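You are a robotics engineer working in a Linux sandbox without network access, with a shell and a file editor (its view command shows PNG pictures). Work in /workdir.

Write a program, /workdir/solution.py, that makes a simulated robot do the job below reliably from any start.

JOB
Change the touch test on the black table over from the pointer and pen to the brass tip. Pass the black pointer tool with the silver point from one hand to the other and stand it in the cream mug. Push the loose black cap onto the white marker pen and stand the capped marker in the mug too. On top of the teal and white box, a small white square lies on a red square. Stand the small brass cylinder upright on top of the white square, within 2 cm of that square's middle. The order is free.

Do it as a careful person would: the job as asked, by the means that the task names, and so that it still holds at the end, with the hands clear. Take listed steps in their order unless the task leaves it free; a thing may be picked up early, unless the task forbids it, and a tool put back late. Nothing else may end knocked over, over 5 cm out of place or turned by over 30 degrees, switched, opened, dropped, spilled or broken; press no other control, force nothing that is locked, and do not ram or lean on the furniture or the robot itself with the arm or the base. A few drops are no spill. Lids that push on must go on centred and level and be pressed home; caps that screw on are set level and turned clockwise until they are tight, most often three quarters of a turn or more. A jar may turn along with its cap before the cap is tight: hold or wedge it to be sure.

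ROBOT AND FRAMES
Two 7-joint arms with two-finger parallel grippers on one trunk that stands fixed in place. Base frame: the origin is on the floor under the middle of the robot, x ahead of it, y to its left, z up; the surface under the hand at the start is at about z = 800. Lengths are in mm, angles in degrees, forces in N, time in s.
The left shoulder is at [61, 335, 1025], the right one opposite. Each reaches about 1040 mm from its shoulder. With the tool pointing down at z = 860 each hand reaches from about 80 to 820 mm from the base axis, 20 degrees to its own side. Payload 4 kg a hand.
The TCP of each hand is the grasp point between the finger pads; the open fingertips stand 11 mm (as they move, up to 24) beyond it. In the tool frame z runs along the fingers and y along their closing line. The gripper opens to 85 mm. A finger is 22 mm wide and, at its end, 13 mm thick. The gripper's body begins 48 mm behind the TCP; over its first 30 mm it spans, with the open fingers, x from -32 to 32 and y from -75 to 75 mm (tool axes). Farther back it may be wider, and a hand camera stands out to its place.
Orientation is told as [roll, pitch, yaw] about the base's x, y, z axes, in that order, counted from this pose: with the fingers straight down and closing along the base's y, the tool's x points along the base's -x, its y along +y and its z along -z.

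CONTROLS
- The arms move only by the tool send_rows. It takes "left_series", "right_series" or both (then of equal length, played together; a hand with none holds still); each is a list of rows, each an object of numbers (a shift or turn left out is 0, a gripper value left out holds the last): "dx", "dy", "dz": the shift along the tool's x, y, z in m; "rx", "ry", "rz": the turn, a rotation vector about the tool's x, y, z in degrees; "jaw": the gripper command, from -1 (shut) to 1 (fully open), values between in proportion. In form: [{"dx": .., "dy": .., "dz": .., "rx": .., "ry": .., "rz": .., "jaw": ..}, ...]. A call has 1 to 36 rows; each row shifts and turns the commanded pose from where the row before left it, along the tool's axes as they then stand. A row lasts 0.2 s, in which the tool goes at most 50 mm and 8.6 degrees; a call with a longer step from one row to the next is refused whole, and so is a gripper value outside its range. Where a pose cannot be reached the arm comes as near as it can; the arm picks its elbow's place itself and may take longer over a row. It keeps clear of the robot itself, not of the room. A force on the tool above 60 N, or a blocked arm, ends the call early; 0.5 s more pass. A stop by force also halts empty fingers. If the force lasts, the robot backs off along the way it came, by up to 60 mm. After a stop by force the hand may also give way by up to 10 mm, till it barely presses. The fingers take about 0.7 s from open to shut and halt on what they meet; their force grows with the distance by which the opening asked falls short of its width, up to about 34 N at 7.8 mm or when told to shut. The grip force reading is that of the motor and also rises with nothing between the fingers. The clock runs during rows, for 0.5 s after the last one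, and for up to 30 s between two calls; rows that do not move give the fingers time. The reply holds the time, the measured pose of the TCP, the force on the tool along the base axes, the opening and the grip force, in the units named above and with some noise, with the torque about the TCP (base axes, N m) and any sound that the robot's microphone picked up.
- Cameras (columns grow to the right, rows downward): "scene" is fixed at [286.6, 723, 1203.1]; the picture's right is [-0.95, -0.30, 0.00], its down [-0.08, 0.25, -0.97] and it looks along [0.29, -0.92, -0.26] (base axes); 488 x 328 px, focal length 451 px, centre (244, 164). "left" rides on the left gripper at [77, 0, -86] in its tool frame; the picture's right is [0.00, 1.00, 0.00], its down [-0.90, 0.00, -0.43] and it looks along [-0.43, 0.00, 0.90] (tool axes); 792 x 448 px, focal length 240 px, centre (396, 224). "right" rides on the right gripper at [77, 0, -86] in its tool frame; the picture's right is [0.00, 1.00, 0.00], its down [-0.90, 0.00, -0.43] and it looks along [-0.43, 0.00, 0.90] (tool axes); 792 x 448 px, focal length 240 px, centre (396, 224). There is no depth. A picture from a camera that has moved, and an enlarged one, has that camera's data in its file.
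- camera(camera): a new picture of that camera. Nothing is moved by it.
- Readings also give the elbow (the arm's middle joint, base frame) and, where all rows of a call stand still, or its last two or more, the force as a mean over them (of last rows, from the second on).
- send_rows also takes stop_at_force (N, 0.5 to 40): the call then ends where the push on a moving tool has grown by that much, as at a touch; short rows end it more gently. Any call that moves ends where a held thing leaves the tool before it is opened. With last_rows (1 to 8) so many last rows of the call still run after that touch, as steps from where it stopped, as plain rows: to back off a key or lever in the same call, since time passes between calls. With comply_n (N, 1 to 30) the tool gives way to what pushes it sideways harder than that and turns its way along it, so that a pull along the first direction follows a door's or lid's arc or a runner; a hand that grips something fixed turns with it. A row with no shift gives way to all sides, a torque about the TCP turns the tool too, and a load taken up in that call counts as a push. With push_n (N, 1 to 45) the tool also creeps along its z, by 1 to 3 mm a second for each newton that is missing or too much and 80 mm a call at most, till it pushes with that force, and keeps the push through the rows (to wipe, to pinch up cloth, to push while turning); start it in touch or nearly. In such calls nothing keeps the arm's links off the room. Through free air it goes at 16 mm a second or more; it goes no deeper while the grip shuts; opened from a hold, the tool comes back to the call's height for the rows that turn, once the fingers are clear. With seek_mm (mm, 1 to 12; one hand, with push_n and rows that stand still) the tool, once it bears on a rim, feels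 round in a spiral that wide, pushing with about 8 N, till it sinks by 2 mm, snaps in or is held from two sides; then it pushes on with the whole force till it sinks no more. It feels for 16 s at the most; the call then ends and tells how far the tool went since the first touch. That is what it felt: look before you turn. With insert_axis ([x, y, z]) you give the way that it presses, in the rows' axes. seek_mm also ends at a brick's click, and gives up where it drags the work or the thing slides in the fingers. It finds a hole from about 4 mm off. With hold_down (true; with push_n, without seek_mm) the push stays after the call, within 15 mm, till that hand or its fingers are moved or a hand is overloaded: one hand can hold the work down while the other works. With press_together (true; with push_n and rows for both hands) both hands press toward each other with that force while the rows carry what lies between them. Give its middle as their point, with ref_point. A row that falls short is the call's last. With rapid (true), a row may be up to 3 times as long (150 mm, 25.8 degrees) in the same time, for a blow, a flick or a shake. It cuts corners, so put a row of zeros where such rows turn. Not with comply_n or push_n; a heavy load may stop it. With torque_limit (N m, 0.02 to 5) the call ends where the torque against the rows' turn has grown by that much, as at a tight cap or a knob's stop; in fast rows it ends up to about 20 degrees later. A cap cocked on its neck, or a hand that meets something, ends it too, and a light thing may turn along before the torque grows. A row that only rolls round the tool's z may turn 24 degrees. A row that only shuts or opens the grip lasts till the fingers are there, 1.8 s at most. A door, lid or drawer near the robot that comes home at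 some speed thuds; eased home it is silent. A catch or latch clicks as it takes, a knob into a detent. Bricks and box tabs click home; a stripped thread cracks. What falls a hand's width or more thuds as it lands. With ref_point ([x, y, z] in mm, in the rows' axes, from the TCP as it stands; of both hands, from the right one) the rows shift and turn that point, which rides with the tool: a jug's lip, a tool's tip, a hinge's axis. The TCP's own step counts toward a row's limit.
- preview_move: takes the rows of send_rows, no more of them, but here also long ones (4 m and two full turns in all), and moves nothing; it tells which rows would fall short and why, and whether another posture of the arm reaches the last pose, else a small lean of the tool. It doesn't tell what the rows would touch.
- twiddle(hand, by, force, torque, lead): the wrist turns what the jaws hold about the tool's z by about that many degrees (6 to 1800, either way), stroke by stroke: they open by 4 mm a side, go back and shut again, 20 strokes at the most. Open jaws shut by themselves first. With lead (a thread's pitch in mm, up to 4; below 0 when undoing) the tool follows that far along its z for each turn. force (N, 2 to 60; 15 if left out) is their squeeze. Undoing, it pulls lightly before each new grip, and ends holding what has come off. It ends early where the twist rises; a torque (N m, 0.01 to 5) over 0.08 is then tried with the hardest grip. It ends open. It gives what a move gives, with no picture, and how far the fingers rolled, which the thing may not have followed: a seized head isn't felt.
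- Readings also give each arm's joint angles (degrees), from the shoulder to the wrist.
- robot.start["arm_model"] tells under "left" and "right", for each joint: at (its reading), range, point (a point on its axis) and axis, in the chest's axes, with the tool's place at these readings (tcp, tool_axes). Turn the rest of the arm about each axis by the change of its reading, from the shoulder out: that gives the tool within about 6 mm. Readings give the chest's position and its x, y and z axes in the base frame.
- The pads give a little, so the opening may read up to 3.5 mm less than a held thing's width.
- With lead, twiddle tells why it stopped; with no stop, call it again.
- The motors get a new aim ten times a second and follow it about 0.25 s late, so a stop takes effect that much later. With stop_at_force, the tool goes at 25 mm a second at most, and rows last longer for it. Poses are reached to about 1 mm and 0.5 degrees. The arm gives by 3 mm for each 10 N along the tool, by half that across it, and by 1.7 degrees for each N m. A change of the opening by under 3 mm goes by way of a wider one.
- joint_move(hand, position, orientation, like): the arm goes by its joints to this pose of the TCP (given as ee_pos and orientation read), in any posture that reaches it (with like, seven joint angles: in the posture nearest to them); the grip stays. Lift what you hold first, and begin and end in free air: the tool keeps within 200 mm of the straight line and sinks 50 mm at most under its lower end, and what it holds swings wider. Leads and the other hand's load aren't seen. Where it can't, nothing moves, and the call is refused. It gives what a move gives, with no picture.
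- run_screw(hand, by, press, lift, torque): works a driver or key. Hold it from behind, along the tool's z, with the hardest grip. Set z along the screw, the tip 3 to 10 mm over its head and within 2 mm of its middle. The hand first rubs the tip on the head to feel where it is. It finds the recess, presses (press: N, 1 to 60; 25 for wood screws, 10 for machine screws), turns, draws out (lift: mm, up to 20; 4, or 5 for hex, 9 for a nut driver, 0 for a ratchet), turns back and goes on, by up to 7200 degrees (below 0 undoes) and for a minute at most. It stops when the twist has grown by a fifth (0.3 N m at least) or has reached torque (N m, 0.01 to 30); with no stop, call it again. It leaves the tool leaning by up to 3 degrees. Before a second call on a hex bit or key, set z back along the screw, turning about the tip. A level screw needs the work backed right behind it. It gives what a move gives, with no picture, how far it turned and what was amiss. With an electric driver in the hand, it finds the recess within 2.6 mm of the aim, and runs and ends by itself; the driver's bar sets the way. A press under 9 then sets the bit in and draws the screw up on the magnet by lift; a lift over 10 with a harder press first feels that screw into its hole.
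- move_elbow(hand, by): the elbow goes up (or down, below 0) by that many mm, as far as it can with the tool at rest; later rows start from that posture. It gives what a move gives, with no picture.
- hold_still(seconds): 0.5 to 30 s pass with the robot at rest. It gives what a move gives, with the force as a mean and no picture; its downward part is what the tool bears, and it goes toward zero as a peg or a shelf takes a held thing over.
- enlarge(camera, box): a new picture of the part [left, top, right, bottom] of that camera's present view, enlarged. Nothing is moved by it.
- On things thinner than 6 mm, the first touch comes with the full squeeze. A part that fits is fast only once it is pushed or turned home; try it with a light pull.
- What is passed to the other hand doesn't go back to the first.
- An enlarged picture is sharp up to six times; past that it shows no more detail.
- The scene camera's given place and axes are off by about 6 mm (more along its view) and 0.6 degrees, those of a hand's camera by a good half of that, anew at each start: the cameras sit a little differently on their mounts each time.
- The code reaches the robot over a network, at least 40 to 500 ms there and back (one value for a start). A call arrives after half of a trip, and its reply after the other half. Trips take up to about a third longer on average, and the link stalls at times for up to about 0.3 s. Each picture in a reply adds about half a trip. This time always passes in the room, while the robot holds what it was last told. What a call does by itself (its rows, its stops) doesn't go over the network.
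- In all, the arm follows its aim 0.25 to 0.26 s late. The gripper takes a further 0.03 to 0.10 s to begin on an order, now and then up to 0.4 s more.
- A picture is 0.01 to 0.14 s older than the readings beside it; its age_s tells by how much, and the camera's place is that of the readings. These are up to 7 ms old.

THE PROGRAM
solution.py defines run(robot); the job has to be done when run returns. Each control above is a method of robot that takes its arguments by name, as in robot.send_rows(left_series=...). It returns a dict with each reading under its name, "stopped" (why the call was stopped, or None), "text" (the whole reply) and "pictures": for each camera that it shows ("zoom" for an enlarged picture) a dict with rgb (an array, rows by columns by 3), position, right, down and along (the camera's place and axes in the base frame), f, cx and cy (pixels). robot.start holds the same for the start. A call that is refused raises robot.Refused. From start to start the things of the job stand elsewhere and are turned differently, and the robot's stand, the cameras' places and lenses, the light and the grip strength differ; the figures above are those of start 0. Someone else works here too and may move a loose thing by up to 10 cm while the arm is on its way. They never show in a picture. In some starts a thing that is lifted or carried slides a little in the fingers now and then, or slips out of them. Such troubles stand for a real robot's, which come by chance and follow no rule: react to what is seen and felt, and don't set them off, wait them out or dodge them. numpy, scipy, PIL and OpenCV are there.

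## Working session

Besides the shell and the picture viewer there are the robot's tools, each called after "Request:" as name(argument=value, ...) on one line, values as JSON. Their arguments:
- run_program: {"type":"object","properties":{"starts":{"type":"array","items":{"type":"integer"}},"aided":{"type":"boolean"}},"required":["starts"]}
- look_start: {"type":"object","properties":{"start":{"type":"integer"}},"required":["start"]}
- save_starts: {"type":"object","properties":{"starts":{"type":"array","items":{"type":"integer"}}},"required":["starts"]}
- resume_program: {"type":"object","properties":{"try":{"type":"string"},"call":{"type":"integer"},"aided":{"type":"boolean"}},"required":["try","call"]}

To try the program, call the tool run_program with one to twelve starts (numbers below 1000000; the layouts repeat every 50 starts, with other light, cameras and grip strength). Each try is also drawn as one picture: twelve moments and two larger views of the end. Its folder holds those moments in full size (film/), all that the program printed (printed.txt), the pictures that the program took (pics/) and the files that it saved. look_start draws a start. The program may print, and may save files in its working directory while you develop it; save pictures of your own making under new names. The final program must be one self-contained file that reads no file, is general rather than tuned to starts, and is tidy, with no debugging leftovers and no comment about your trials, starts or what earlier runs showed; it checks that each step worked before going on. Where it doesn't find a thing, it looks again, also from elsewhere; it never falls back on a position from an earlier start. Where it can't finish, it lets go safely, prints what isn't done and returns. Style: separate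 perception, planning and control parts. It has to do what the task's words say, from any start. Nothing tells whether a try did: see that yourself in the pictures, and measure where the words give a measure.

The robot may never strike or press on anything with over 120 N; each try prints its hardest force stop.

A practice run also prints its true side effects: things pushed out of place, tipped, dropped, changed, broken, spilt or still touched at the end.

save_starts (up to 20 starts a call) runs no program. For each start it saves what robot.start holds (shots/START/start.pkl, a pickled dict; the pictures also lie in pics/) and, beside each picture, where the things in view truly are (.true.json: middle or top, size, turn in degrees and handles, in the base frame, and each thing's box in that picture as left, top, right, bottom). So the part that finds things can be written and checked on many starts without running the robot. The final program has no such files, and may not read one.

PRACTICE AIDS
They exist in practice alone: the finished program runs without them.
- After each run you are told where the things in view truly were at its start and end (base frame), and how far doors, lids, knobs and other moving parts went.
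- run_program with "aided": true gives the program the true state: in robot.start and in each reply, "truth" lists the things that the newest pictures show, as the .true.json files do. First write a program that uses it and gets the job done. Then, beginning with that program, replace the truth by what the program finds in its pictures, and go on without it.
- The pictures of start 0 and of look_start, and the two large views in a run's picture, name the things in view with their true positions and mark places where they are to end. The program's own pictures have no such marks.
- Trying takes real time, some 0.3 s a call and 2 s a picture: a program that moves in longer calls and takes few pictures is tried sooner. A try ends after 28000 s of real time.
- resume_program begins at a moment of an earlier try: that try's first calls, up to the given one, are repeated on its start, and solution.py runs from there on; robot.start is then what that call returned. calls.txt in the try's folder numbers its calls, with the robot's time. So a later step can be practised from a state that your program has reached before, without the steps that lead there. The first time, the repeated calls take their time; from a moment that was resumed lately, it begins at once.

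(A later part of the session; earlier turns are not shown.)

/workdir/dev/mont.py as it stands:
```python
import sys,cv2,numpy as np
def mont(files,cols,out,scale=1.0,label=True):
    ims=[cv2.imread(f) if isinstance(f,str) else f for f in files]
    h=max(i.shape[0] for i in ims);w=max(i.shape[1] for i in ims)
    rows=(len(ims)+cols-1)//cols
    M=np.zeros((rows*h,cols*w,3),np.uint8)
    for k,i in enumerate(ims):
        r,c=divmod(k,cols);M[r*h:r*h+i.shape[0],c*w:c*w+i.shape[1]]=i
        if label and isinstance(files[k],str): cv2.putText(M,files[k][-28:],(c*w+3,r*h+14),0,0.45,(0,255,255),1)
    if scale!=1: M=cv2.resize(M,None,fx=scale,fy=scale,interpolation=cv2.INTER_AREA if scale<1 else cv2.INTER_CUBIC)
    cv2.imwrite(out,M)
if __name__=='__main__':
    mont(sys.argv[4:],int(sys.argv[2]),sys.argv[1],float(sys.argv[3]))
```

Request:
run_program(starts=[5], aided=true)

```text
start 5: the program ran to its end; ended at 27 s after 23 calls; force stops 0; side effects: none; picture: runs/003_start5/film.png
truly, at the start (base frame, mm): black pointer tool middle [506.0, -45.0, 811.0], turned 74.0 degrees; mug middle [582.0, -223.0, 847.0], turned -94.0 degrees; white marker pen middle [572.0, -36.0, 808.0], turned -2.0 degrees; brass test cylinder middle [639.0, 58.0, 820.0], turned 85.0 degrees; white square middle [640.0, 290.0, 894.0], turned 0.0 degrees; black marker cap middle [449.0, -80.0, 821.0], turned 0.0 degrees; lamp head middle [648.0, 385.0, 1375.0], turned to 0.0 degrees (shut -25.0, open 25.0)
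truly, at the end (base frame, mm): black pointer tool middle [506.0, -45.0, 811.0], turned 74.0 degrees; mug middle [582.0, -223.0, 847.0], turned -94.0 degrees; white marker pen middle [572.0, -36.0, 808.0], turned -2.0 degrees; brass test cylinder middle [639.0, 58.0, 820.0], turned 85.0 degrees; white square middle [640.0, 290.0, 894.0], turned 0.0 degrees; red test square middle [640.0, 290.0, 886.0], turned 0.0 degrees; black marker cap middle [449.0, -80.0, 821.0], turned 0.0 degrees; teal and white box middle [653.0, 317.0, 840.0], turned -1.0 degrees
truly, parts that move: lamp head turns from -25 (shut) to 25 (open) degrees: 0 at the start, 0 to 0 on the way, 0 at the end; lower lamp arm turns from -20 (shut) to 20 (open) degrees: 0 at the start, 0 to 0 on the way, 0 at the end; lamp swivel foot turns from -60 (shut) to 60 (open) degrees: 0 at the start, 0 to 8.8 on the way, 8.8 at the end
along': array([ 4.308e-01,  7.000e-04, -9.024e-01]), 'f': 1493.3, 'cx': 389.8, 'cy': 155.6, 'age_s': 0.034, 'rgb': (448, 792, 3)}
time_s: 24.3
left_ee_pos: [454.7, 201.1, 996.6]
left_orientation: [0.0, 0.0, 0.0]
left_ft_force: [-0.3, 0.1, 0.5]
left_moment: [0.01, -0.01, -0.03]
left_gripper_width: 85.3
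left_grip_force: 0.1
left_joint angles: [8.3, 18.0, -12.8, 94.9, 4.2, 67.6, 157.9]
left_elbow: [187.8, 318.2, 1426.9]
right_ee_pos: [402.5, -297.3, 1096.5]
right_orientation: [0.0, 0.0, 0.0]
right_ft_force: [-0.4, 0.0, -0.3]
right_moment: [-0.03, -0.02, 0.04]
right_gripper_width: 85.0
right_grip_force: 0.2
right_joint angles: [-37.3, 8.0, -48.8, 91.5, 6.0, 83.3, 168.1]
right_elbow: [94.5, -371.3, 1441.7]
left joints allow a turn about the tool's z of: [20.0, -360.0]
chest position: [0.2, 0.0, 1024.8]
chest axes: [[1.0, 0.0, 0.0], [0.0, 1.0, 0.0], [0.0, 0.0, 1.0]]
[] dict_keys(['stopped', 'text', 'time_s', 'left_ee_pos', 'left_orientation', 'left_ft_force', 'left_moment', 'left_gripper_width', 'left_grip_force', 'left_joint angles', 'left_elbow', 'right_ee_pos', 'right_orientation', 'right_ft_force', 'right_moment', 'right_gripper_width', 'right_grip_force', 'right_joint angles', 'right_elbow', "left joints allow a turn about the tool's z of", 'chest position', 'chest axes', 'truth', 'pictures'])
time_s: 27.2
left_ee_pos: [401.6, 149.6, 1051.0]
left_orientation: [-0.5, -60.1, 0.3]
left_ft_force: [0.3, -0.9, 1.2]
left_moment: [0.0, 0.06, 0.06]
left_gripper_width: 85.3
left_grip_force: 0.1
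left_joint angles: [26.9, -0.3, -39.5, 139.9, 85.8, 52.6, 47.9]
left_elbow: [56.2, 337.8, 1445.7]
right_ee_pos: [402.6, -297.3, 1096.4]
right_orientation: [0.0, 0.0, 0.0]
right_ft_force: [-0.8, 0.3, -0.8]
right_moment: [-0.02, 0.02, 0.02]
right_gripper_width: 85.0
right_grip_force: 0.1
right_joint angles: [-37.3, 8.0, -48.8, 91.5, 6.0, 83.3, 168.1]
right_elbow: [94.5, -371.3, 1441.7]
left joints allow a turn about the tool's z of: [120.0, -220.0]
chest position: [0.2, 0.0, 1024.8]
chest axes: [[1.0, 0.0, 0.0], [0.0, 1.0, 0.0], [0.0, 0.0, 1.0]]
[] dict_keys(['stopped', 'text', 'time_s', 'left_ee_pos', 'left_orientation', 'left_ft_force', 'left_moment', 'left_gripper_width', 'left_grip_force', 'left_joint angles', 'left_elbow', 'right_ee_pos', 'right_orientation', 'right_ft_force', 'right_moment', 'right_gripper_width', 'right_grip_force', 'right_joint angles', 'right_elbow', "left joints allow a turn about the tool's z of", 'chest position', 'chest axes', 'truth', 'pictures'])
```

View /workdir/runs/003_start5/film.png

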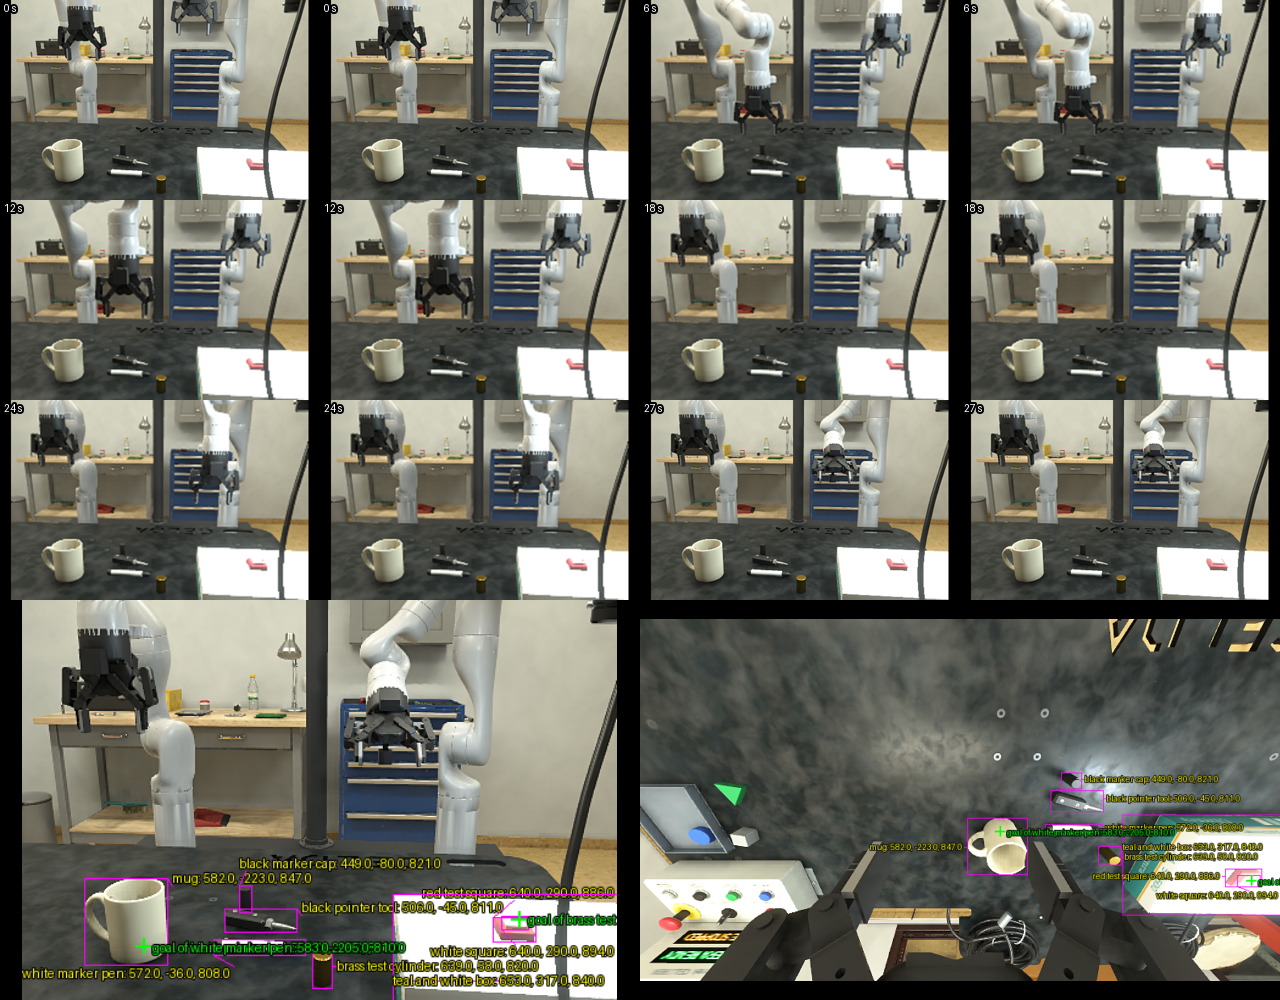

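```bash
cd /workdir; ls -R runs/003_start5; cat runs/003_start5/calls.txt | cut -c1-200; grep -v "^right_\|^left_\|^chest" runs/003_start5/printed.txt | cut -c1-400 | head -70
```

```text
runs/003_start5:
calls.txt
film
film.png
pics
printed.txt
solution.py

runs/003_start5/film:
00_0s.png
01_0s.png
02_6s.png
03_6s.png
04_12s.png
05_12s.png
06_18s.png
07_18s.png
08_24s.png
09_24s.png
10_27s.png
11_27s.png

runs/003_start5/pics:
000_left.json
000_left.png
000_right.json
000_right.png
000_scene.json
000_scene.png
005_right.json
005_right.png
006_zoom.json
006_zoom.png
010_right.json
010_right.png
011_zoom.json
011_zoom.png
016_right.json
016_right.png
017_zoom.json
017_zoom.png
023_left.json
023_left.png
024_zoom.json
024_zoom.png
1 1.9 s send_rows
2 4.3 s send_rows
3 6.2 s send_rows
4 6.3 s camera
5 6.4 s enlarge
6 7.8 s send_rows
7 9.3 s send_rows
8 10.5 s send_rows
9 10.6 s camera
10 10.7 s enlarge
11 12.1 s send_rows
12 13.1 s send_rows
13 14.2 s send_rows
14 14.3 s camera
15 14.4 s enlarge
16 15.8 s send_rows
17 17.8 s send_rows
18 19.3 s send_rows
19 21.7 s send_rows
20 21.8 s camera
21 21.9 s enlarge
22 24.3 s send_rows
23 27.2 s send_rows
{'black pointer tool': {'name': 'black pointer tool', 'centre': [506.0, -45.0, 811.0], 'size': [118.0, 24.0, 22.0], 'yaw': 74.0, 'tilt': 0, 'foot_top_z': [800.0, 822.0]}, 'mug': {'name': 'mug', 'centre': [582.0, -223.0, 847.0], 'size': [116.0, 78.0, 95.0], 'yaw': -94.0, 'tilt': 0, 'foot_top_z': [800.0, 895.0], 'handles': [[579.0, -276.0, 855.0]]}, 'white marker pen': {'name': 'white marker pen', '
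time_s: 1.9
left joints allow a turn about the tool's z of: [0.0, -350.0]
[] dict_keys(['stopped', 'text', 'time_s', 'left_ee_pos', 'left_orientation', 'left_ft_force', 'left_moment', 'left_gripper_width', 'left_grip_force', 'left_joint angles', 'left_elbow', 'right_ee_pos', 'right_orientation', 'right_ft_force', 'right_moment', 'right_gripper_width', 'right_grip_force', 'right_joint angles', 'right_elbow', "left joints allow a turn about the tool's z of", 'chest positi
time_s: 4.3
right joints allow a turn about the tool's z of: [360.0, -80.0]
[] dict_keys(['stopped', 'text', 'time_s', 'left_ee_pos', 'left_orientation', 'left_ft_force', 'left_moment', 'left_gripper_width', 'left_grip_force', 'left_joint angles', 'left_elbow', 'right_ee_pos', 'right_orientation', 'right_ft_force', 'right_moment', 'right_gripper_width', 'right_grip_force', 'right_joint angles', 'right_elbow', "right joints allow a turn about the tool's z of", 'chest posit
time_s: 6.2
right joints allow a turn about the tool's z of: [360.0, -70.0]
[] dict_keys(['stopped', 'text', 'time_s', 'left_ee_pos', 'left_orientation', 'left_ft_force', 'left_moment', 'left_gripper_width', 'left_grip_force', 'left_joint angles', 'left_elbow', 'right_ee_pos', 'right_orientation', 'right_ft_force', 'right_moment', 'right_gripper_width', 'right_grip_force', 'right_joint angles', 'right_elbow', "right joints allow a turn about the tool's z of", 'chest posit
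7.47 times; it has an f, cx and cy of its own {'position': array([413.9, -79. , 988.1]), 'right': array([-0.0015,  1.    ,  0.0011]), 'down': array([9.021e-01, 9.000e-04, 4.314e-01]), 'along': array([ 0.4314,  0.0016, -0.9021]), 'f': 1791.9, 'cx': 410.9, 'cy': 664.5, 'age_s': 0.034, 'rgb': (448, 792, 3)}
time_s: 7.8
right joints allow a turn about the tool's z of: [360.0, -80.0]
[] dict_keys(['stopped', 'text', 'time_s', 'left_ee_pos', 'left_orientation', 'left_ft_force', 'left_moment', 'left_gripper_width', 'left_grip_force', 'left_joint angles', 'left_elbow', 'right_ee_pos', 'right_orientation', 'right_ft_force', 'right_moment', 'right_gripper_width', 'right_grip_force', 'right_joint angles', 'right_elbow', "right joints allow a turn about the tool's z of", 'chest posit
time_s: 9.3
right joints allow a turn about the tool's z of: [340.0, -40.0]
[] dict_keys(['stopped', 'text', 'time_s', 'left_ee_pos', 'left_orientation', 'left_ft_force', 'left_moment', 'left_gripper_width', 'left_grip_force', 'left_joint angles', 'left_elbow', 'right_ee_pos', 'right_orientation', 'right_ft_force', 'right_moment', 'right_gripper_width', 'right_grip_force', 'right_joint angles', 'right_elbow', "right joints allow a turn about the tool's z of", 'chest posit
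time_s: 10.5
right joints allow a turn about the tool's z of: [350.0, -50.0]
[] dict_keys(['stopped', 'text', 'time_s', 'left_ee_pos', 'left_orientation', 'left_ft_force', 'left_moment', 'left_gripper_width', 'left_grip_force', 'left_joint angles', 'left_elbow', 'right_ee_pos', 'right_orientation', 'right_ft_force', 'right_moment', 'right_gripper_width', 'right_grip_force', 'right_joint angles', 'right_elbow', "right joints allow a turn about the tool's z of", 'chest posit
3.11 times; it has an f, cx and cy of its own {'position': array([532.1, -33.1, 986.5]), 'right': array([-1.7e-03,  1.0e+00,  9.0e-04]), 'down': array([0.9018, 0.0012, 0.432 ]), 'along': array([ 0.432 ,  0.0016, -0.9018]), 'f': 746.6, 'cx': 411.6, 'cy': 398.2, 'age_s': 0.031, 'rgb': (448, 792, 3)}
time_s: 12.1
right joints allow a turn about the tool's z of: [340.0, -40.0]
[] dict_keys(['stopped', 'text', 'time_s', 'left_ee_pos', 'left_orientation', 'left_ft_force', 'left_moment', 'left_gripper_width', 'left_grip_force', 'left_joint angles', 'left_elbow', 'right_ee_pos', 'right_orientation', 'right_ft_force', 'right_moment', 'right_gripper_width', 'right_grip_force', 'right_joint angles', 'right_elbow', "right joints allow a turn about the tool's z of", 'chest posit
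time_s: 13.1
right joints allow a turn about the tool's z of: [350.0, -60.0]
[] dict_keys(['stopped', 'text', 'time_s', 'left_ee_pos', 'left_orientation', 'left_ft_force', 'left_moment', 'left_gripper_width', 'left_grip_force', 'left_joint angles', 'left_elbow', 'right_ee_pos', 'right_orientation', 'right_ft_force', 'right_moment', 'right_gripper_width', 'right_grip_force', 'right_joint angles', 'right_elbow', "right joints allow a turn about the tool's z of", 'chest posit
time_s: 14.2
right joints allow a turn about the tool's z of: [360.0, -60.0]
[] dict_keys(['stopped', 'text', 'time_s', 'left_ee_pos', 'left_orientation', 'left_ft_force', 'left_moment', 'left_gripper_width', 'left_grip_force', 'left_joint angles', 'left_elbow', 'right_ee_pos', 'right_orientation', 'right_ft_force', 'right_moment', 'right_gripper_width', 'right_grip_force', 'right_joint angles', 'right_elbow', "right joints allow a turn about the tool's z of", 'chest posit
3.11 times; it has an f, cx and cy of its own {'position': array([468.8, -44.8, 989.8]), 'right': array([-3.0e-04,  1.0e+00, -3.1e-03]), 'down': array([0.9053, 0.0016, 0.4249]), 'along': array([ 0.4249, -0.0027, -0.9053]), 'f': 746.6, 'cx': 396.0, 'cy': 404.4, 'age_s': 0.023, 'rgb': (448, 792, 3)}
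time_s: 15.8
right joints allow a turn about the tool's z of: [350.0, -60.0]
[] dict_keys(['stopped', 'text', 'time_s', 'left_ee_pos', 'left_orientation', 'left_ft_force', 'left_moment', 'left_gripper_width', 'left_grip_force', 'left_joint angles', 'left_elbow', 'right_ee_pos', 'right_orientation', 'right_ft_force', 'right_moment', 'right_gripper_width', 'right_grip_force', 'right_joint angles', 'right_elbow', "right joints allow a turn about the tool's z of", 'chest posit
time_s: 17.8
right joints allow a turn about the tool's z of: [350.0, -60.0]
[] dict_keys(['stopped', 'text', 'time_s', 'left_ee_pos', 'left_orientation', 'left_ft_force', 'left_moment', 'left_gripper_width', 'left_grip_force', 'left_joint angles', 'left_elbow', 'right_ee_pos', 'right_orientation', 'right_ft_force', 'right_moment', 'right_gripper_width', 'right_grip_force', 'right_joint angles', 'right_elbow', "right joints allow a turn about the tool's z of", 'chest posit
time_s: 19.3
left joints allow a turn about the tool's z of: [20.0, -360.0]
[] dict_keys(['stopped', 'text', 'time_s', 'left_ee_pos', 'left_orientation', 'left_ft_force', 'left_moment', 'left_gripper_width', 'left_grip_force', 'left_joint angles', 'left_elbow', 'right_ee_pos', 'right_orientation', 'right_ft_force', 'right_moment', 'right_gripper_width', 'right_grip_force', 'right_joint angles', 'right_elbow', "left joints allow a turn about the tool's z of", 'chest positi
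time_s: 21.7
left joints allow a turn about the tool's z of: [20.0, -360.0]
the left forearm leant on something, up to 5 N
[] dict_keys(['stopped', 'text', 'time_s', 'left_ee_pos', 'left_orientation', 'left_ft_force', 'left_moment', 'left_gripper_width', 'left_grip_force', 'left_joint angles', 'left_elbow', 'right_ee_pos', 'right_orientation', 'right_ft_force', 'right_moment', 'right_gripper_width', 'right_grip_force', 'right_joint angles', 'right_elbow', "left joints allow a turn about the tool's z of", 'the left for
6.22 times; it has an f, cx and cy of its own {'position': array([ 561.5,  289.1, 1040.3]), 'right': array([-0.0015,  1.    ,  0.    ]), 'down': array([0.9024, 0.0014, 0.4308]), 'along': array([ 4.308e-01,  7.000e-04, -9.024e-01]), 'f': 1493.3, 'cx': 389.8, 'cy': 155.6, 'age_s': 0.034, 'rgb': (448, 792, 3)}
time_s: 24.3
left joints allow a turn about the tool's z of: [20.0, -360.0]
[] dict_keys(['stopped', 'text', 'time_s', 'left_ee_pos', 'left_orientation', 'left_ft_force', 'left_moment', 'left_gripper_width', 'left_grip_force', 'left_joint angles', 'left_elbow', 'right_ee_pos', 'right_orientation', 'right_ft_force', 'right_moment', 'right_gripper_width', 'right_grip_force', 'right_joint angles', 'right_elbow', "left joints allow a turn about the tool's z of", 'chest positi
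time_s: 27.2
left joints allow a turn about the tool's z of: [120.0, -220.0]
[] dict_keys(['stopped', 'text', 'time_s', 'left_ee_pos', 'left_orientation', 'left_ft_force', 'left_moment', 'left_gripper_width', 'left_grip_force', 'left_joint angles', 'left_elbow', 'right_ee_pos', 'right_orientation', 'right_ft_force', 'right_moment', 'right_gripper_width', 'right_grip_force', 'right_joint angles', 'right_elbow', "left joints allow a turn about the tool's z of", 'chest positi
```

```bash
cd /workdir; P=runs/003_start5/pics; python3 dev/mont.py dev/m1.png 2 1 $P/005_right.png $P/006_zoom.png $P/010_right.png $P/011_zoom.png $P/016_right.png $P/017_zoom.png $P/023_left.png $P/024_zoom.png
```

```text
(no output)
```

View /workdir/dev/m1.png

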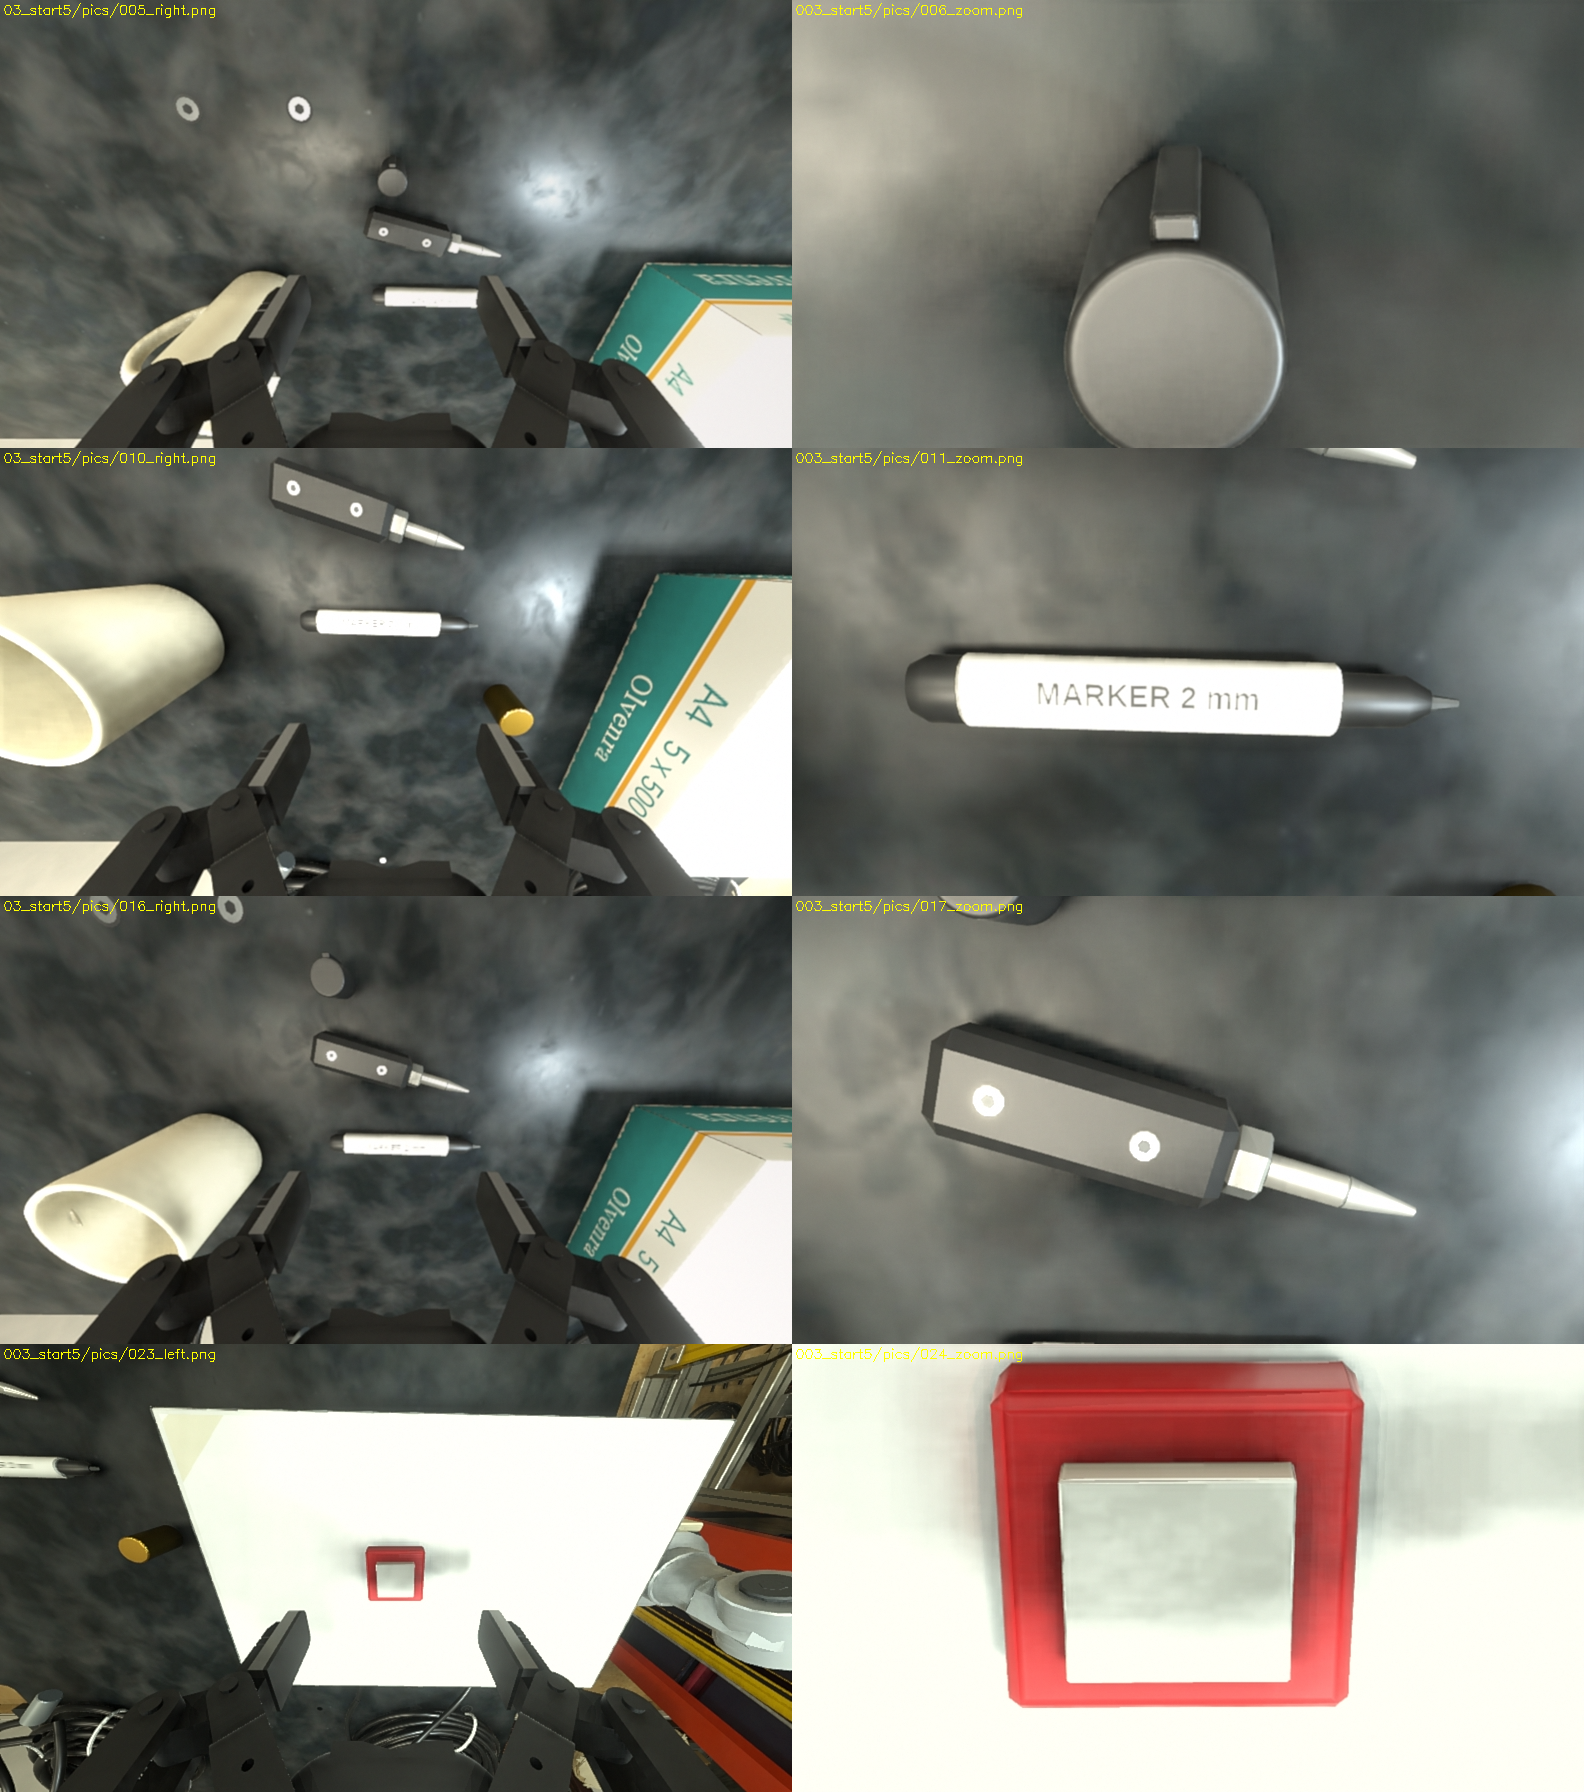

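```bash
cd /workdir; cat > dev/head.py <<'E'
import numpy as np, pickle, os
from scipy.spatial.transform import Rotation as Rot
np.set_printoptions(precision=2,suppress=True,linewidth=200)
R0=np.diag([-1.,1,-1])
def pose(r,h):
    return np.array(r[h+'_ee_pos'],float), Rot.from_euler('xyz',r[h+'_orientation'],degrees=True).as_matrix()@R0
def ori(yaw,tilt=0,az=0):
    a=np.radians(az)
    return Rot.from_rotvec(np.radians(tilt)*np.array([np.sin(a),-np.cos(a),0])).as_matrix()@Rot.from_euler('z',yaw,degrees=True).as_matrix()@R0
def rpy(R): return [float(v) for v in Rot.from_matrix(R@R0).as_euler('xyz',degrees=True)]
def rows(p,R,p2,R2,jaw=None,step=45):
    rv=Rot.from_matrix(R.T@R2).as_rotvec()
    n=int(max(1,np.ceil(np.linalg.norm(p2-p)/step),np.ceil(np.degrees(np.linalg.norm(rv))/8)))
    out=[]
    for i in range(n):
        Ri=R@Rot.from_rotvec(rv*i/n).as_matrix()
        d=Ri.T@(p2-p)/n/1000
        r=np.degrees(rv/n)
        row=dict(dx=d[0],dy=d[1],dz=d[2],rx=r[0],ry=r[1],rz=r[2])
        if jaw is not None: row['jaw']=jaw
        out.append(row)
    return out
def extra(r):
    return [l for l in r['text'].split('\n') if not l.startswith(('left_','right_','chest','time_s'))]
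E
cat dev/head.py > solution.py; cat >> solution.py <<'E'
def run(robot):
    r=robot.start
    cmd={h:pose(r,h) for h in('left','right')}
    log=[]
    def show(tag,h):
        p,R=pose(r,h)
        print(tag,h,'t',r['time_s'],'err',p-cmd[h][0],np.degrees(Rot.from_matrix(R@cmd[h][1].T).as_rotvec()),'q',r[h+'_joint angles'],'el',r[h+'_elbow'],r['stopped'],extra(r))
        log.append((h,p,R,r[h+'_joint angles'],r[h+'_elbow']))
    def go(h,p2,R2,hold=False,jaw=None):
        nonlocal r
        p2=np.array(p2,float)
        r=robot.send_rows(**{h+'_series':rows(*cmd[h],p2,R2,jaw)})
        cmd[h]=(p2,R2); show(str(p2),h)
        if hold:
            r=robot.hold_still(seconds=0.5); show('  hold',h)
    def prev(h,p2,R2):
        x=robot.preview_move(**{h+'_series':rows(*cmd[h],np.array(p2,float),R2,step=100)})
        print('PREVIEW',p2,{k:v for k,v in x.items() if k!='truth'})
    def jm(h,p2,R2,like=None):
        nonlocal r
        try:
            kw={} if like is None else dict(like=like)
            r=robot.joint_move(hand=h,position=list(p2),orientation=rpy(R2),**kw)
            cmd[h]=(np.array(p2,float),R2); show('JM',h)
        except robot.Refused as e: print('refused',e)
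    go('left',[350,300,1100],ori(0),True)
    go('right',[450,-250,1100],ori(0),True)
    prev('right',[600,-200,1000],ori(0))
    prev('right',[950,-200,1000],ori(0))
    prev('right',[450,-200,1000],ori(120))
    go('right',[450,-250,1100],ori(-90),True)
    go('right',[450,-250,1100],ori(-180),True); robot.camera(camera='right')
    go('right',[600,-100,1100],ori(-180,20,20),True); robot.camera(camera='right')
    go('right',[800,-100,1050],ori(-180,40,20),True); robot.camera(camera='right')
    go('right',[800,-150,1100],ori(-150,70,30),True); robot.camera(camera='right')
    go('right',[600,-150,1100],ori(-150,70,30),True); robot.camera(camera='right')
    go('right',[600,-150,1100],ori(-150,95,40),True); robot.camera(camera='right')
    go('right',[450,-50,1000],ori(-90,60,90),True); robot.camera(camera='right')
    go('left',[420,100,1000],ori(90,45,-90),True); robot.camera(camera='right'); robot.camera(camera='left')
    go('left',[420,100,1000],ori(180,45,-90),True); robot.camera(camera='right')
    go('left',[420,100,1000],ori(180,45,-90),True,jaw=-0.4); robot.camera(camera='right')
    go('left',[420,100,1000],ori(180,45,-90),True,jaw=-1); robot.camera(camera='right')
    go('left',[420,100,1000],ori(270,45,-90),True); robot.camera(camera='right')
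    jm('left',[350,300,1100],ori(0))
    jm('right',[450,-250,1100],ori(0),like=[-10,20,0,80,0,80,-20])
    go('right',[450,-250,1000],ori(0),True)
    go('right',[450,-250,1100],ori(0),True)
    jm('right',[500,-150,1000],ori(180,45,20),like=[10,0,0,120,0,20,0])
    go('right',[530,-140,950],ori(180,45,20),True)
    pickle.dump(log,open('log.pkl','wb'))
E
```

```text
(no output)
```

Request:
run_program(starts=[2], aided=true)

```text
start 2: the program ran to its end; ended at 94 s after 55 calls; force stops 0; side effects: none; picture: runs/004_start2/film.png
truly, at the start (base frame, mm): black pointer tool middle [850.0, -12.0, 811.0], turned 68.0 degrees; mug middle [722.0, -83.0, 847.0], turned -174.0 degrees; white marker pen middle [572.0, -136.0, 808.0], turned -2.0 degrees; brass test cylinder middle [497.0, 126.0, 820.0], turned 133.0 degrees; white square middle [640.0, 190.0, 894.0], turned 0.0 degrees; red test square middle [640.0, 190.0, 886.0], turned 0.0 degrees; teal and white box middle [653.0, 217.0, 840.0], turned -1.0 degrees; black marker cap middle [449.0, -180.0, 821.0], turned 0.0 degrees; lamp head middle [648.0, 285.0, 1375.0], turned to 0.0 degrees (shut -25.0, open 25.0); camera lead middle [828.0, 189.0, 1028.0]; lower lamp arm middle [598.0, 513.0, 1084.0], turned to 0.0 degrees (shut -20.0, open 20.0); lamp swivel foot middle [658.0, 428.0, 890.0], turned to 0.0 degrees (shut -60.0, open 60.0); upper lamp arm middle [593.0, 519.0, 1245.0], turned to 0.0 degrees (shut -25.0, open 25.0)
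truly, at the end (base frame, mm): black pointer tool middle [850.0, -12.0, 811.0], turned 68.0 degrees; mug middle [722.0, -83.0, 847.0], turned -174.0 degrees; white marker pen middle [572.0, -136.0, 808.0], turned -2.0 degrees; brass test cylinder middle [497.0, 126.0, 820.0], turned 133.0 degrees; white square middle [640.0, 190.0, 894.0], turned 0.0 degrees; black marker cap middle [449.0, -180.0, 821.0], turned 0.0 degrees; lower lamp arm middle [598.0, 513.0, 1084.0], turned to 0.0 degrees (shut -20.0, open 20.0); red test square middle [640.0, 190.0, 886.0], turned 0.0 degrees; upper lamp arm middle [593.0, 519.0, 1245.0], turned to 0.0 degrees (shut -25.0, open 25.0); teal and white box middle [653.0, 217.0, 840.0], turned -1.0 degrees; lamp swivel foot middle [658.0, 428.0, 890.0], turned to 0.0 degrees (shut -60.0, open 60.0); lamp head middle [648.0, 285.0, 1375.0], turned to 0.0 degrees (shut -25.0, open 25.0)
truly, parts that move: lamp head turns from -25 (shut) to 25 (open) degrees: 0 at the start, 0 to 0 on the way, 0 at the end; lower lamp arm turns from -20 (shut) to 20 (open) degrees: 0 at the start, 0 to 0 on the way, 0 at the end; lamp swivel foot turns from -60 (shut) to 60 (open) degrees: 0 at the start, 0 to 0 on the way, 0 at the end; upper lamp arm turns from -25 (shut) to 25 (open) degrees: 0 at the start, 0 to 0 on the way, 0 at the end
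. ] q [-6.3, 17.4, -10.2, 114.0, -51.3, 58.5, 28.6] el [184.8, 348.5, 1424.5] None ["left joints allow a turn about the tool's z of: [260.0, -210.0]"]
  hold left t 51.9 err [-0.9 -0.7  1.4] [ 0.1 -0.1  0. ] q [-6.3, 17.4, -10.2, 114.0, -51.3, 58.5, 28.6] el [184.8, 348.5, 1424.5] None []
[ 420.  100. 1000.] left t 53.3 err [-0.9 -0.7  1.4] [ 0.1 -0.1  0. ] q [-6.3, 17.4, -10.2, 114.0, -51.3, 58.5, 28.6] el [184.8, 348.5, 1424.5] None ["left joints allow a turn about the tool's z of: [260.0, -210.0]"]
  hold left t 54.5 err [-0.9 -0.7  1.4] [ 0.1 -0.1  0. ] q [-6.3, 17.4, -10.2, 114.0, -51.3, 58.5, 28.6] el [184.8, 348.5, 1424.5] None []
[ 420.  100. 1000.] left t 57.9 err [-0.5 -0.9  1.5] [ 0.    0.14 -0.24] q [2.3, 17.2, 0.7, 114.0, -53.8, 61.7, -59.0] el [184.2, 329.8, 1424.9] None ["left joints allow a turn about the tool's z of: [350.0, -120.0]"]
  hold left t 59.0 err [-0.5 -0.9  1.6] [ 0.    0.07 -0.37] q [2.2, 17.2, 0.6, 114.0, -53.8, 61.7, -58.9] el [180.5, 334.0, 1426.7] None []
JM left t 65.2 err [ 0.6 -0.2 -0.1] [ 0.2  0.1 -0.1] q [-111.0, -41.1, -58.5, 97.9, -35.0, 103.6, -129.1] el [153.7, 65.2, 1337.3] None []
JM right t 77.3 err [ 0.4 -0.3 -0.4] [0.2 0.  0.1] q [64.3, 40.5, 104.8, 85.1, -40.4, 103.4, -146.1] el [195.0, -83.5, 1342.4] None []
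[ 450. -250. 1000.] right t 78.6 err [ 0.4 -0.1 -0.2] [0.  0.  0.1] q [64.7, 46.6, 100.3, 99.5, -45.7, 90.9, -140.7] el [203.4, -53.5, 1307.5] None ["right joints allow a turn about the tool's z of: [50.0, -360.0]"]
  hold right t 79.8 err [ 0.5 -0.1  0.1] [-0.1 -0.1  0.1] q [64.9, 46.6, 100.4, 99.5, -45.6, 90.8, -140.7] el [203.8, -53.9, 1309.8] None []
[ 450. -250. 1100.] right t 81.1 err [-0.8  0.   0.1] [-0.1 -0.1  0.1] q [64.9, 40.4, 105.0, 85.2, -40.0, 103.1, -146.5] el [188.4, -84.4, 1339.5] None ["right joints allow a turn about the tool's z of: [40.0, -360.0]"]
  hold right t 82.3 err [-0.7  0.1  0.1] [-0.1 -0.1  0.1] q [64.8, 40.4, 104.9, 85.2, -40.0, 103.2, -146.5] el [186.9, -84.9, 1342.5] None []
JM right t 90.8 err [ 0.4 -0.1 -0.2] [ 0.17  0.02 -0.22] q [43.0, 4.9, 20.7, 131.2, -25.9, -0.9, 2.8] el [92.0, -306.7, 1442.6] None []
[ 530. -140.  950.] right t 92.2 err [ 0.3  0.3 -0.4] [ 0.25  0.11 -0.15] q [20.3, 15.9, -3.5, 130.4, -16.1, -11.7, -6.5] el [168.2, -295.8, 1431.4] None ["right joints allow a turn about the tool's z of: [230.0, -280.0]"]
  hold right t 93.4 err [ 0.2  0.3 -0.2] [ 0.24  0.01 -0.15] q [20.3, 15.8, -3.5, 130.5, -16.0, -11.7, -6.5] el [168.2, -295.8, 1431.4] None []
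```

```bash
cd /workdir; D=$(ls -d runs/* | tail -1); echo $D; ls $D $D/pics | tr '\n' ' '; cut -c1-900 $D/printed.txt
```

```text
runs/004_start2
runs/004_start2: calls.txt film film.png log.pkl pics printed.txt solution.py  runs/004_start2/pics: 000_left.json 000_left.png 000_right.json 000_right.png 000_scene.json 000_scene.png 015_right.json 015_right.png 018_right.json 018_right.png 022_right.json 022_right.png 025_right.json 025_right.png 029_right.json 029_right.png 033_right.json 033_right.png 036_right.json 036_right.png 040_right.json 040_right.png 041_left.json 041_left.png 045_right.json 045_right.png 048_right.json 048_right.png 052_right.json 052_right.png 055_right.json 055_right.png [ 350.  300. 1100.] left t 2.3 err [-0.9 -0.6  1.5] [0.  0.  0.1] q [-20.5, -2.6, -24.7, 98.5, -1.1, 83.8, 175.9] el [40.7, 329.9, 1442.3] None ["left joints allow a turn about the tool's z of: [0.0, -350.0]"]
  hold left t 3.5 err [-0.8 -0.8  1.5] [0. 0. 0.] q [-20.5, -2.5, -24.7, 98.5, -1.1, 83.8, 175.9] el [40.7, 329.9, 1442.3] None []
[ 450. -250. 1100.] right t 5.7 err [-0.1  1.1  0.5] [0. 0. 0.] q [16.9, 11.5, 6.8, 83.5, -1.3, 85.1, 169.9] el [142.5, -311.4, 1437.8] None ["right joints allow a turn about the tool's z of: [360.0, -10.0]"]
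  hold right t 6.9 err [-0.1  1.1  0.1] [0. 0. 0.] q [16.9, 11.5, 6.8, 83.5, -1.4, 85.0, 169.9] el [142.5, -311.4, 1437.8] None []
PREVIEW [600, -200, 1000] {'stopped': None, 'text': 'every row is in reach', 'every row is in reach': '', 'pictures': {}}
PREVIEW [950, -200, 1000] {'stopped': None, 'text': 'right hand would fall short: row 4, 5, 6 (row 4: the arm is stretched; short by 78.0 mm and 0.0 degrees; no clear posture reaches the last pose from here)', 'right hand would fall short': 'row 4, 5, 6 (row 4: the arm is stretched; short by 78.0 mm and 0.0 degrees; no clear posture reaches the last pose from here)', 'pictures': {}}
PREVIEW [450, -200, 1000] {'stopped': None, 'text': 'right hand would fall short: row 10, 11, 12, 13, 14, 15 (row 10: joint 6, 7 at its end (1 is at the shoulder); short by 2.0 mm and 3.0 degrees; another posture of the arm reaches the last pose)', 'right hand would fall short': 'row 10, 11, 12, 13, 14, 15 (row 10: joint 6, 7 at its end (1 is at the shoulder); short by 2.0 mm and 3.0 degrees; another posture of the arm reaches the last pose)', 'pictures': {}}
[ 450. -250. 1100.] right t 11.3 err [ 0.4 -0.3  0.6] [0. 0. 0.] q [23.8, 11.5, 15.8, 83.7, -3.2, 85.2, 82.1] el [140.4, -302.4, 1438.5] None ["right joints allow a turn about the tool's z of: [310.0, -100.0]"]
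  hold right t 12.5 err [ 0.4 -0.2  0.5] [0. 0. 0.] q [23.8, 11.6, 15.8, 83.7, -3.2, 85.2, 82.1] el [140.4, -302.4, 1438.5] None []
[ 450. -250. 1100.] right t 15.6 err [ 0.1 -0.3  0.6] [0.2 0.  0.1] q [33.9, 12.0, 29.1, 84.1, -6.1, 85.4, -4.8] el [138.4, -283.7, 1436.0] None ["right joints allow a turn about the tool's z of: [220.0, -190.0]"]
  hold right t 16.8 err [ 0.1 -0.4  0.7] [0.2 0.  0.2] q [33.9, 12.0, 29.1, 84.1, -6.0, 85.4, -4.6] el [138.4, -283.7, 1436.0] None []
[ 600. -100. 1100.] right t 19.6 err [-0.1  0.   1.2] [ 0.    0.05 -0.03] q [40.3, 24.3, 27.4, 70.7, -13.0, 67.6, -14.0] el [196.9, -220.4, 1406.9] None ["right joints allow a turn about the tool's z of: [180.0, -210.0]"]
  hold right t 20.8 err [ 0.  -0.1  1. ] [-0.09  0.05 -0.06] q [40.3, 24.3, 27.5, 70.7, -13.0, 67.6, -14.0] el [196.9, -220.4, 1406.9] None []
[ 800. -100. 1050.] right t 23.5 err [-1.8  0.1  0.9] [ 0.    0.16 -0.09] q [26.5, 40.0, 21.4, 62.6, -26.0, 41.2, -1.1] el [307.9, -215.2, 1346.0] None ["right joints allow a turn about the tool's z of: [190.0, -220.0]"]
  hold right t 24.7 err [-1.8  0.   0.8] [ 0.    0.16 -0.19] q [26.5, 40.0, 21.4, 62.6, -26.0, 41.2, -1.1] el [307.9, -215.2, 1346.0] None []
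[ 800. -150. 1100.] right t 27.3 err [-0.7  0.4  0.8] [-0.14  0.03  0.02] q [-27.0, 44.6, -54.9, 89.5, -21.0, -6.6, 57.6] el [318.0, -470.6, 1328.4] None ["right joints allow a turn about the tool's z of: [350.0, -230.0]"]
  hold right t 28.5 err [-0.7  0.5  0.6] [-0.02  0.1   0.09] q [-27.1, 44.7, -54.9, 89.5, -20.9, -6.5, 57.5] el [318.0, -470.6, 1328.4] None []
[ 600. -150. 1100.] right t 30.5 err [0.  0.1 0.4] [-0.06 -0.03 -0.09] q [-49.4, 31.5, -77.6, 125.4, -17.0, -24.7, 45.7] el [194.0, -500.2, 1388.6] None ["right joints allow a turn about the tool's z of: [320.0, -200.0]"]
  hold right t 31.7 err [0.3 0.6 0.3] [-0.02  0.1   0.09] q [-49.4, 31.6, -77.6, 125.3, -16.9, -24.5, 45.8] el [189.0, -499.7, 1384.9] None []
[ 600. -150. 1100.] right t 33.5 err [-1.1  1.2  0.4] [ 0.01  0.09 -0.03] q [-50.4, 72.3, -82.9, 131.7, 17.3, -44.2, 49.4] el [307.0, -646.8, 1157.9] None ["right joints allow a turn about the tool's z of: [320.0, -190.0]"]
  hold right t 34.6 err [-0.5  0.4  0.3] [0.13 0.04 0.06] q [-50.5, 72.5, -82.9, 131.7, 17.5, -44.0, 49.4] el [301.4, -643.9, 1156.1] None []
[ 450.  -50. 1000.] right t 38.0 err [ 0.2 -0.8 -0.4] [-0.1  -0.2  -0.05] q [-44.1, 66.6, -89.7, 112.4, 25.7, 30.3, 50.8] el [328.5, -604.5, 1199.3] None ["right joints allow a turn about the tool's z of: [310.0, -160.0]"]
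  hold right t 39.2 err [ 0.1 -0.8 -0.4] [-0.1  -0.2  -0.05] q [-44.1, 66.6, -89.7, 112.4, 25.7, 30.3, 50.8] el [328.5, -604.5, 1199.3] None []
[ 420.  100. 1000.] left t 42.8 err [-0.7 -0.2  0.6] [-0.    0.07 -0.07] q [-16.3, 18.9, -22.8, 113.6, -47.9, 55.4, 115.5] el [186.6, 372.5, 1425.3] None ["left joints allow a turn about the tool's z of: [170.0, -300.0]"]
  hold left t 44.0 err [-0.9 -0.2  0.9] [-0.   -0.14 -0.16] q [-16.4, 18.8, -22.8, 113.7, -47.9, 55.3, 115.7] el [186.1, 374.4, 1422.9] None []
[ 420.  100. 1000.] left t 47.7 err [-1.2 -0.9  1.8] [ 0.2 -0.1  0.1] q [-6.3, 17.3, -10.2, 114.0, -51.3, 58.5, 28.3] el [184.1, 348.3, 1426.8] None ["left joints allow a turn about the tool's z of: [260.0, -210.0]"]
  hold left t 48.9 err [-0.9 -0.7  1.3] [ 0.1 -0.1  0. ] q [-6.3, 17.4, -10.2, 114.0, -51.3, 58.5, 28.6] el [184.8, 348.5, 1424.5] None []
[ 420.  100. 1000.] left t 50.7 err [-0.9 -0.7  1.4] [ 0.1 -0.1  0. ] q [-6.3, 17.4, -10.2, 114.0, -51.3, 58.5, 28.6] el [184.8, 348.5, 1424.5] None ["left joints allow a turn about the tool's z of: [260.0, -210.0]"]
  hold left t 51.9 err [-0.9 -0.7  1.4] [ 0.1 -0.1  0. ] q [-6.3, 17.4, -10.2, 114.0, -51.3, 58.5, 28.6] el [184.8, 348.5, 1424.5] None []
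[ 420.  100. 1000.] left t 53.3 err [-0.9 -0.7  1.4] [ 0.1 -0.1  0. ] q [-6.3, 17.4, -10.2, 114.0, -51.3, 58.5, 28.6] el [184.8, 348.5, 1424.5] None ["left joints allow a turn about the tool's z of: [260.0, -210.0]"]
  hold left t 54.5 err [-0.9 -0.7  1.4] [ 0.1 -0.1  0. ] q [-6.3, 17.4, -10.2, 114.0, -51.3, 58.5, 28.6] el [184.8, 348.5, 1424.5] None []
[ 420.  100. 1000.] left t 57.9 err [-0.5 -0.9  1.5] [ 0.    0.14 -0.24] q [2.3, 17.2, 0.7, 114.0, -53.8, 61.7, -59.0] el [184.2, 329.8, 1424.9] None ["left joints allow a turn about the tool's z of: [350.0, -120.0]"]
  hold left t 59.0 err [-0.5 -0.9  1.6] [ 0.    0.07 -0.37] q [2.2, 17.2, 0.6, 114.0, -53.8, 61.7, -58.9] el [180.5, 334.0, 1426.7] None []
JM left t 65.2 err [ 0.6 -0.2 -0.1] [ 0.2  0.1 -0.1] q [-111.0, -41.1, -58.5, 97.9, -35.0, 103.6, -129.1] el [153.7, 65.2, 1337.3] None []
JM right t 77.3 err [ 0.4 -0.3 -0.4] [0.2 0.  0.1] q [64.3, 40.5, 104.8, 85.1, -40.4, 103.4, -146.1] el [195.0, -83.5, 1342.4] None []
[ 450. -250. 1000.] right t 78.6 err [ 0.4 -0.1 -0.2] [0.  0.  0.1] q [64.7, 46.6, 100.3, 99.5, -45.7, 90.9, -140.7] el [203.4, -53.5, 1307.5] None ["right joints allow a turn about the tool's z of: [50.0, -360.0]"]
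  hold right t 79.8 err [ 0.5 -0.1  0.1] [-0.1 -0.1  0.1] q [64.9, 46.6, 100.4, 99.5, -45.6, 90.8, -140.7] el [203.8, -53.9, 1309.8] None []
[ 450. -250. 1100.] right t 81.1 err [-0.8  0.   0.1] [-0.1 -0.1  0.1] q [64.9, 40.4, 105.0, 85.2, -40.0, 103.1, -146.5] el [188.4, -84.4, 1339.5] None ["right joints allow a turn about the tool's z of: [40.0, -360.0]"]
  hold right t 82.3 err [-0.7  0.1  0.1] [-0.1 -0.1  0.1] q [64.8, 40.4, 104.9, 85.2, -40.0, 103.2, -146.5] el [186.9, -84.9, 1342.5] None []
JM right t 90.8 err [ 0.4 -0.1 -0.2] [ 0.17  0.02 -0.22] q [43.0, 4.9, 20.7, 131.2, -25.9, -0.9, 2.8] el [92.0, -306.7, 1442.6] None []
[ 530. -140.  950.] right t 92.2 err [ 0.3  0.3 -0.4] [ 0.25  0.11 -0.15] q [20.3, 15.9, -3.5, 130.4, -16.1, -11.7, -6.5] el [168.2, -295.8, 1431.4] None ["right joints allow a turn about the tool's z of: [230.0, -280.0]"]
  hold right t 93.4 err [ 0.2  0.3 -0.2] [ 0.24  0.01 -0.15] q [20.3, 15.8, -3.5, 130.5, -16.0, -11.7, -6.5] el [168.2, -295.8, 1431.4] None []
```

```bash
cd /workdir; P=runs/004_start2/pics; python3 dev/mont.py dev/m1.png 2 1 $P/0{15,18,22,25,29,33}_right.png;  python3 dev/mont.py dev/m2.png 2 1 $P/040_right.png $P/041_left.png $P/0{45,48,52,55}_right.png
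```

```text
(no output)
```

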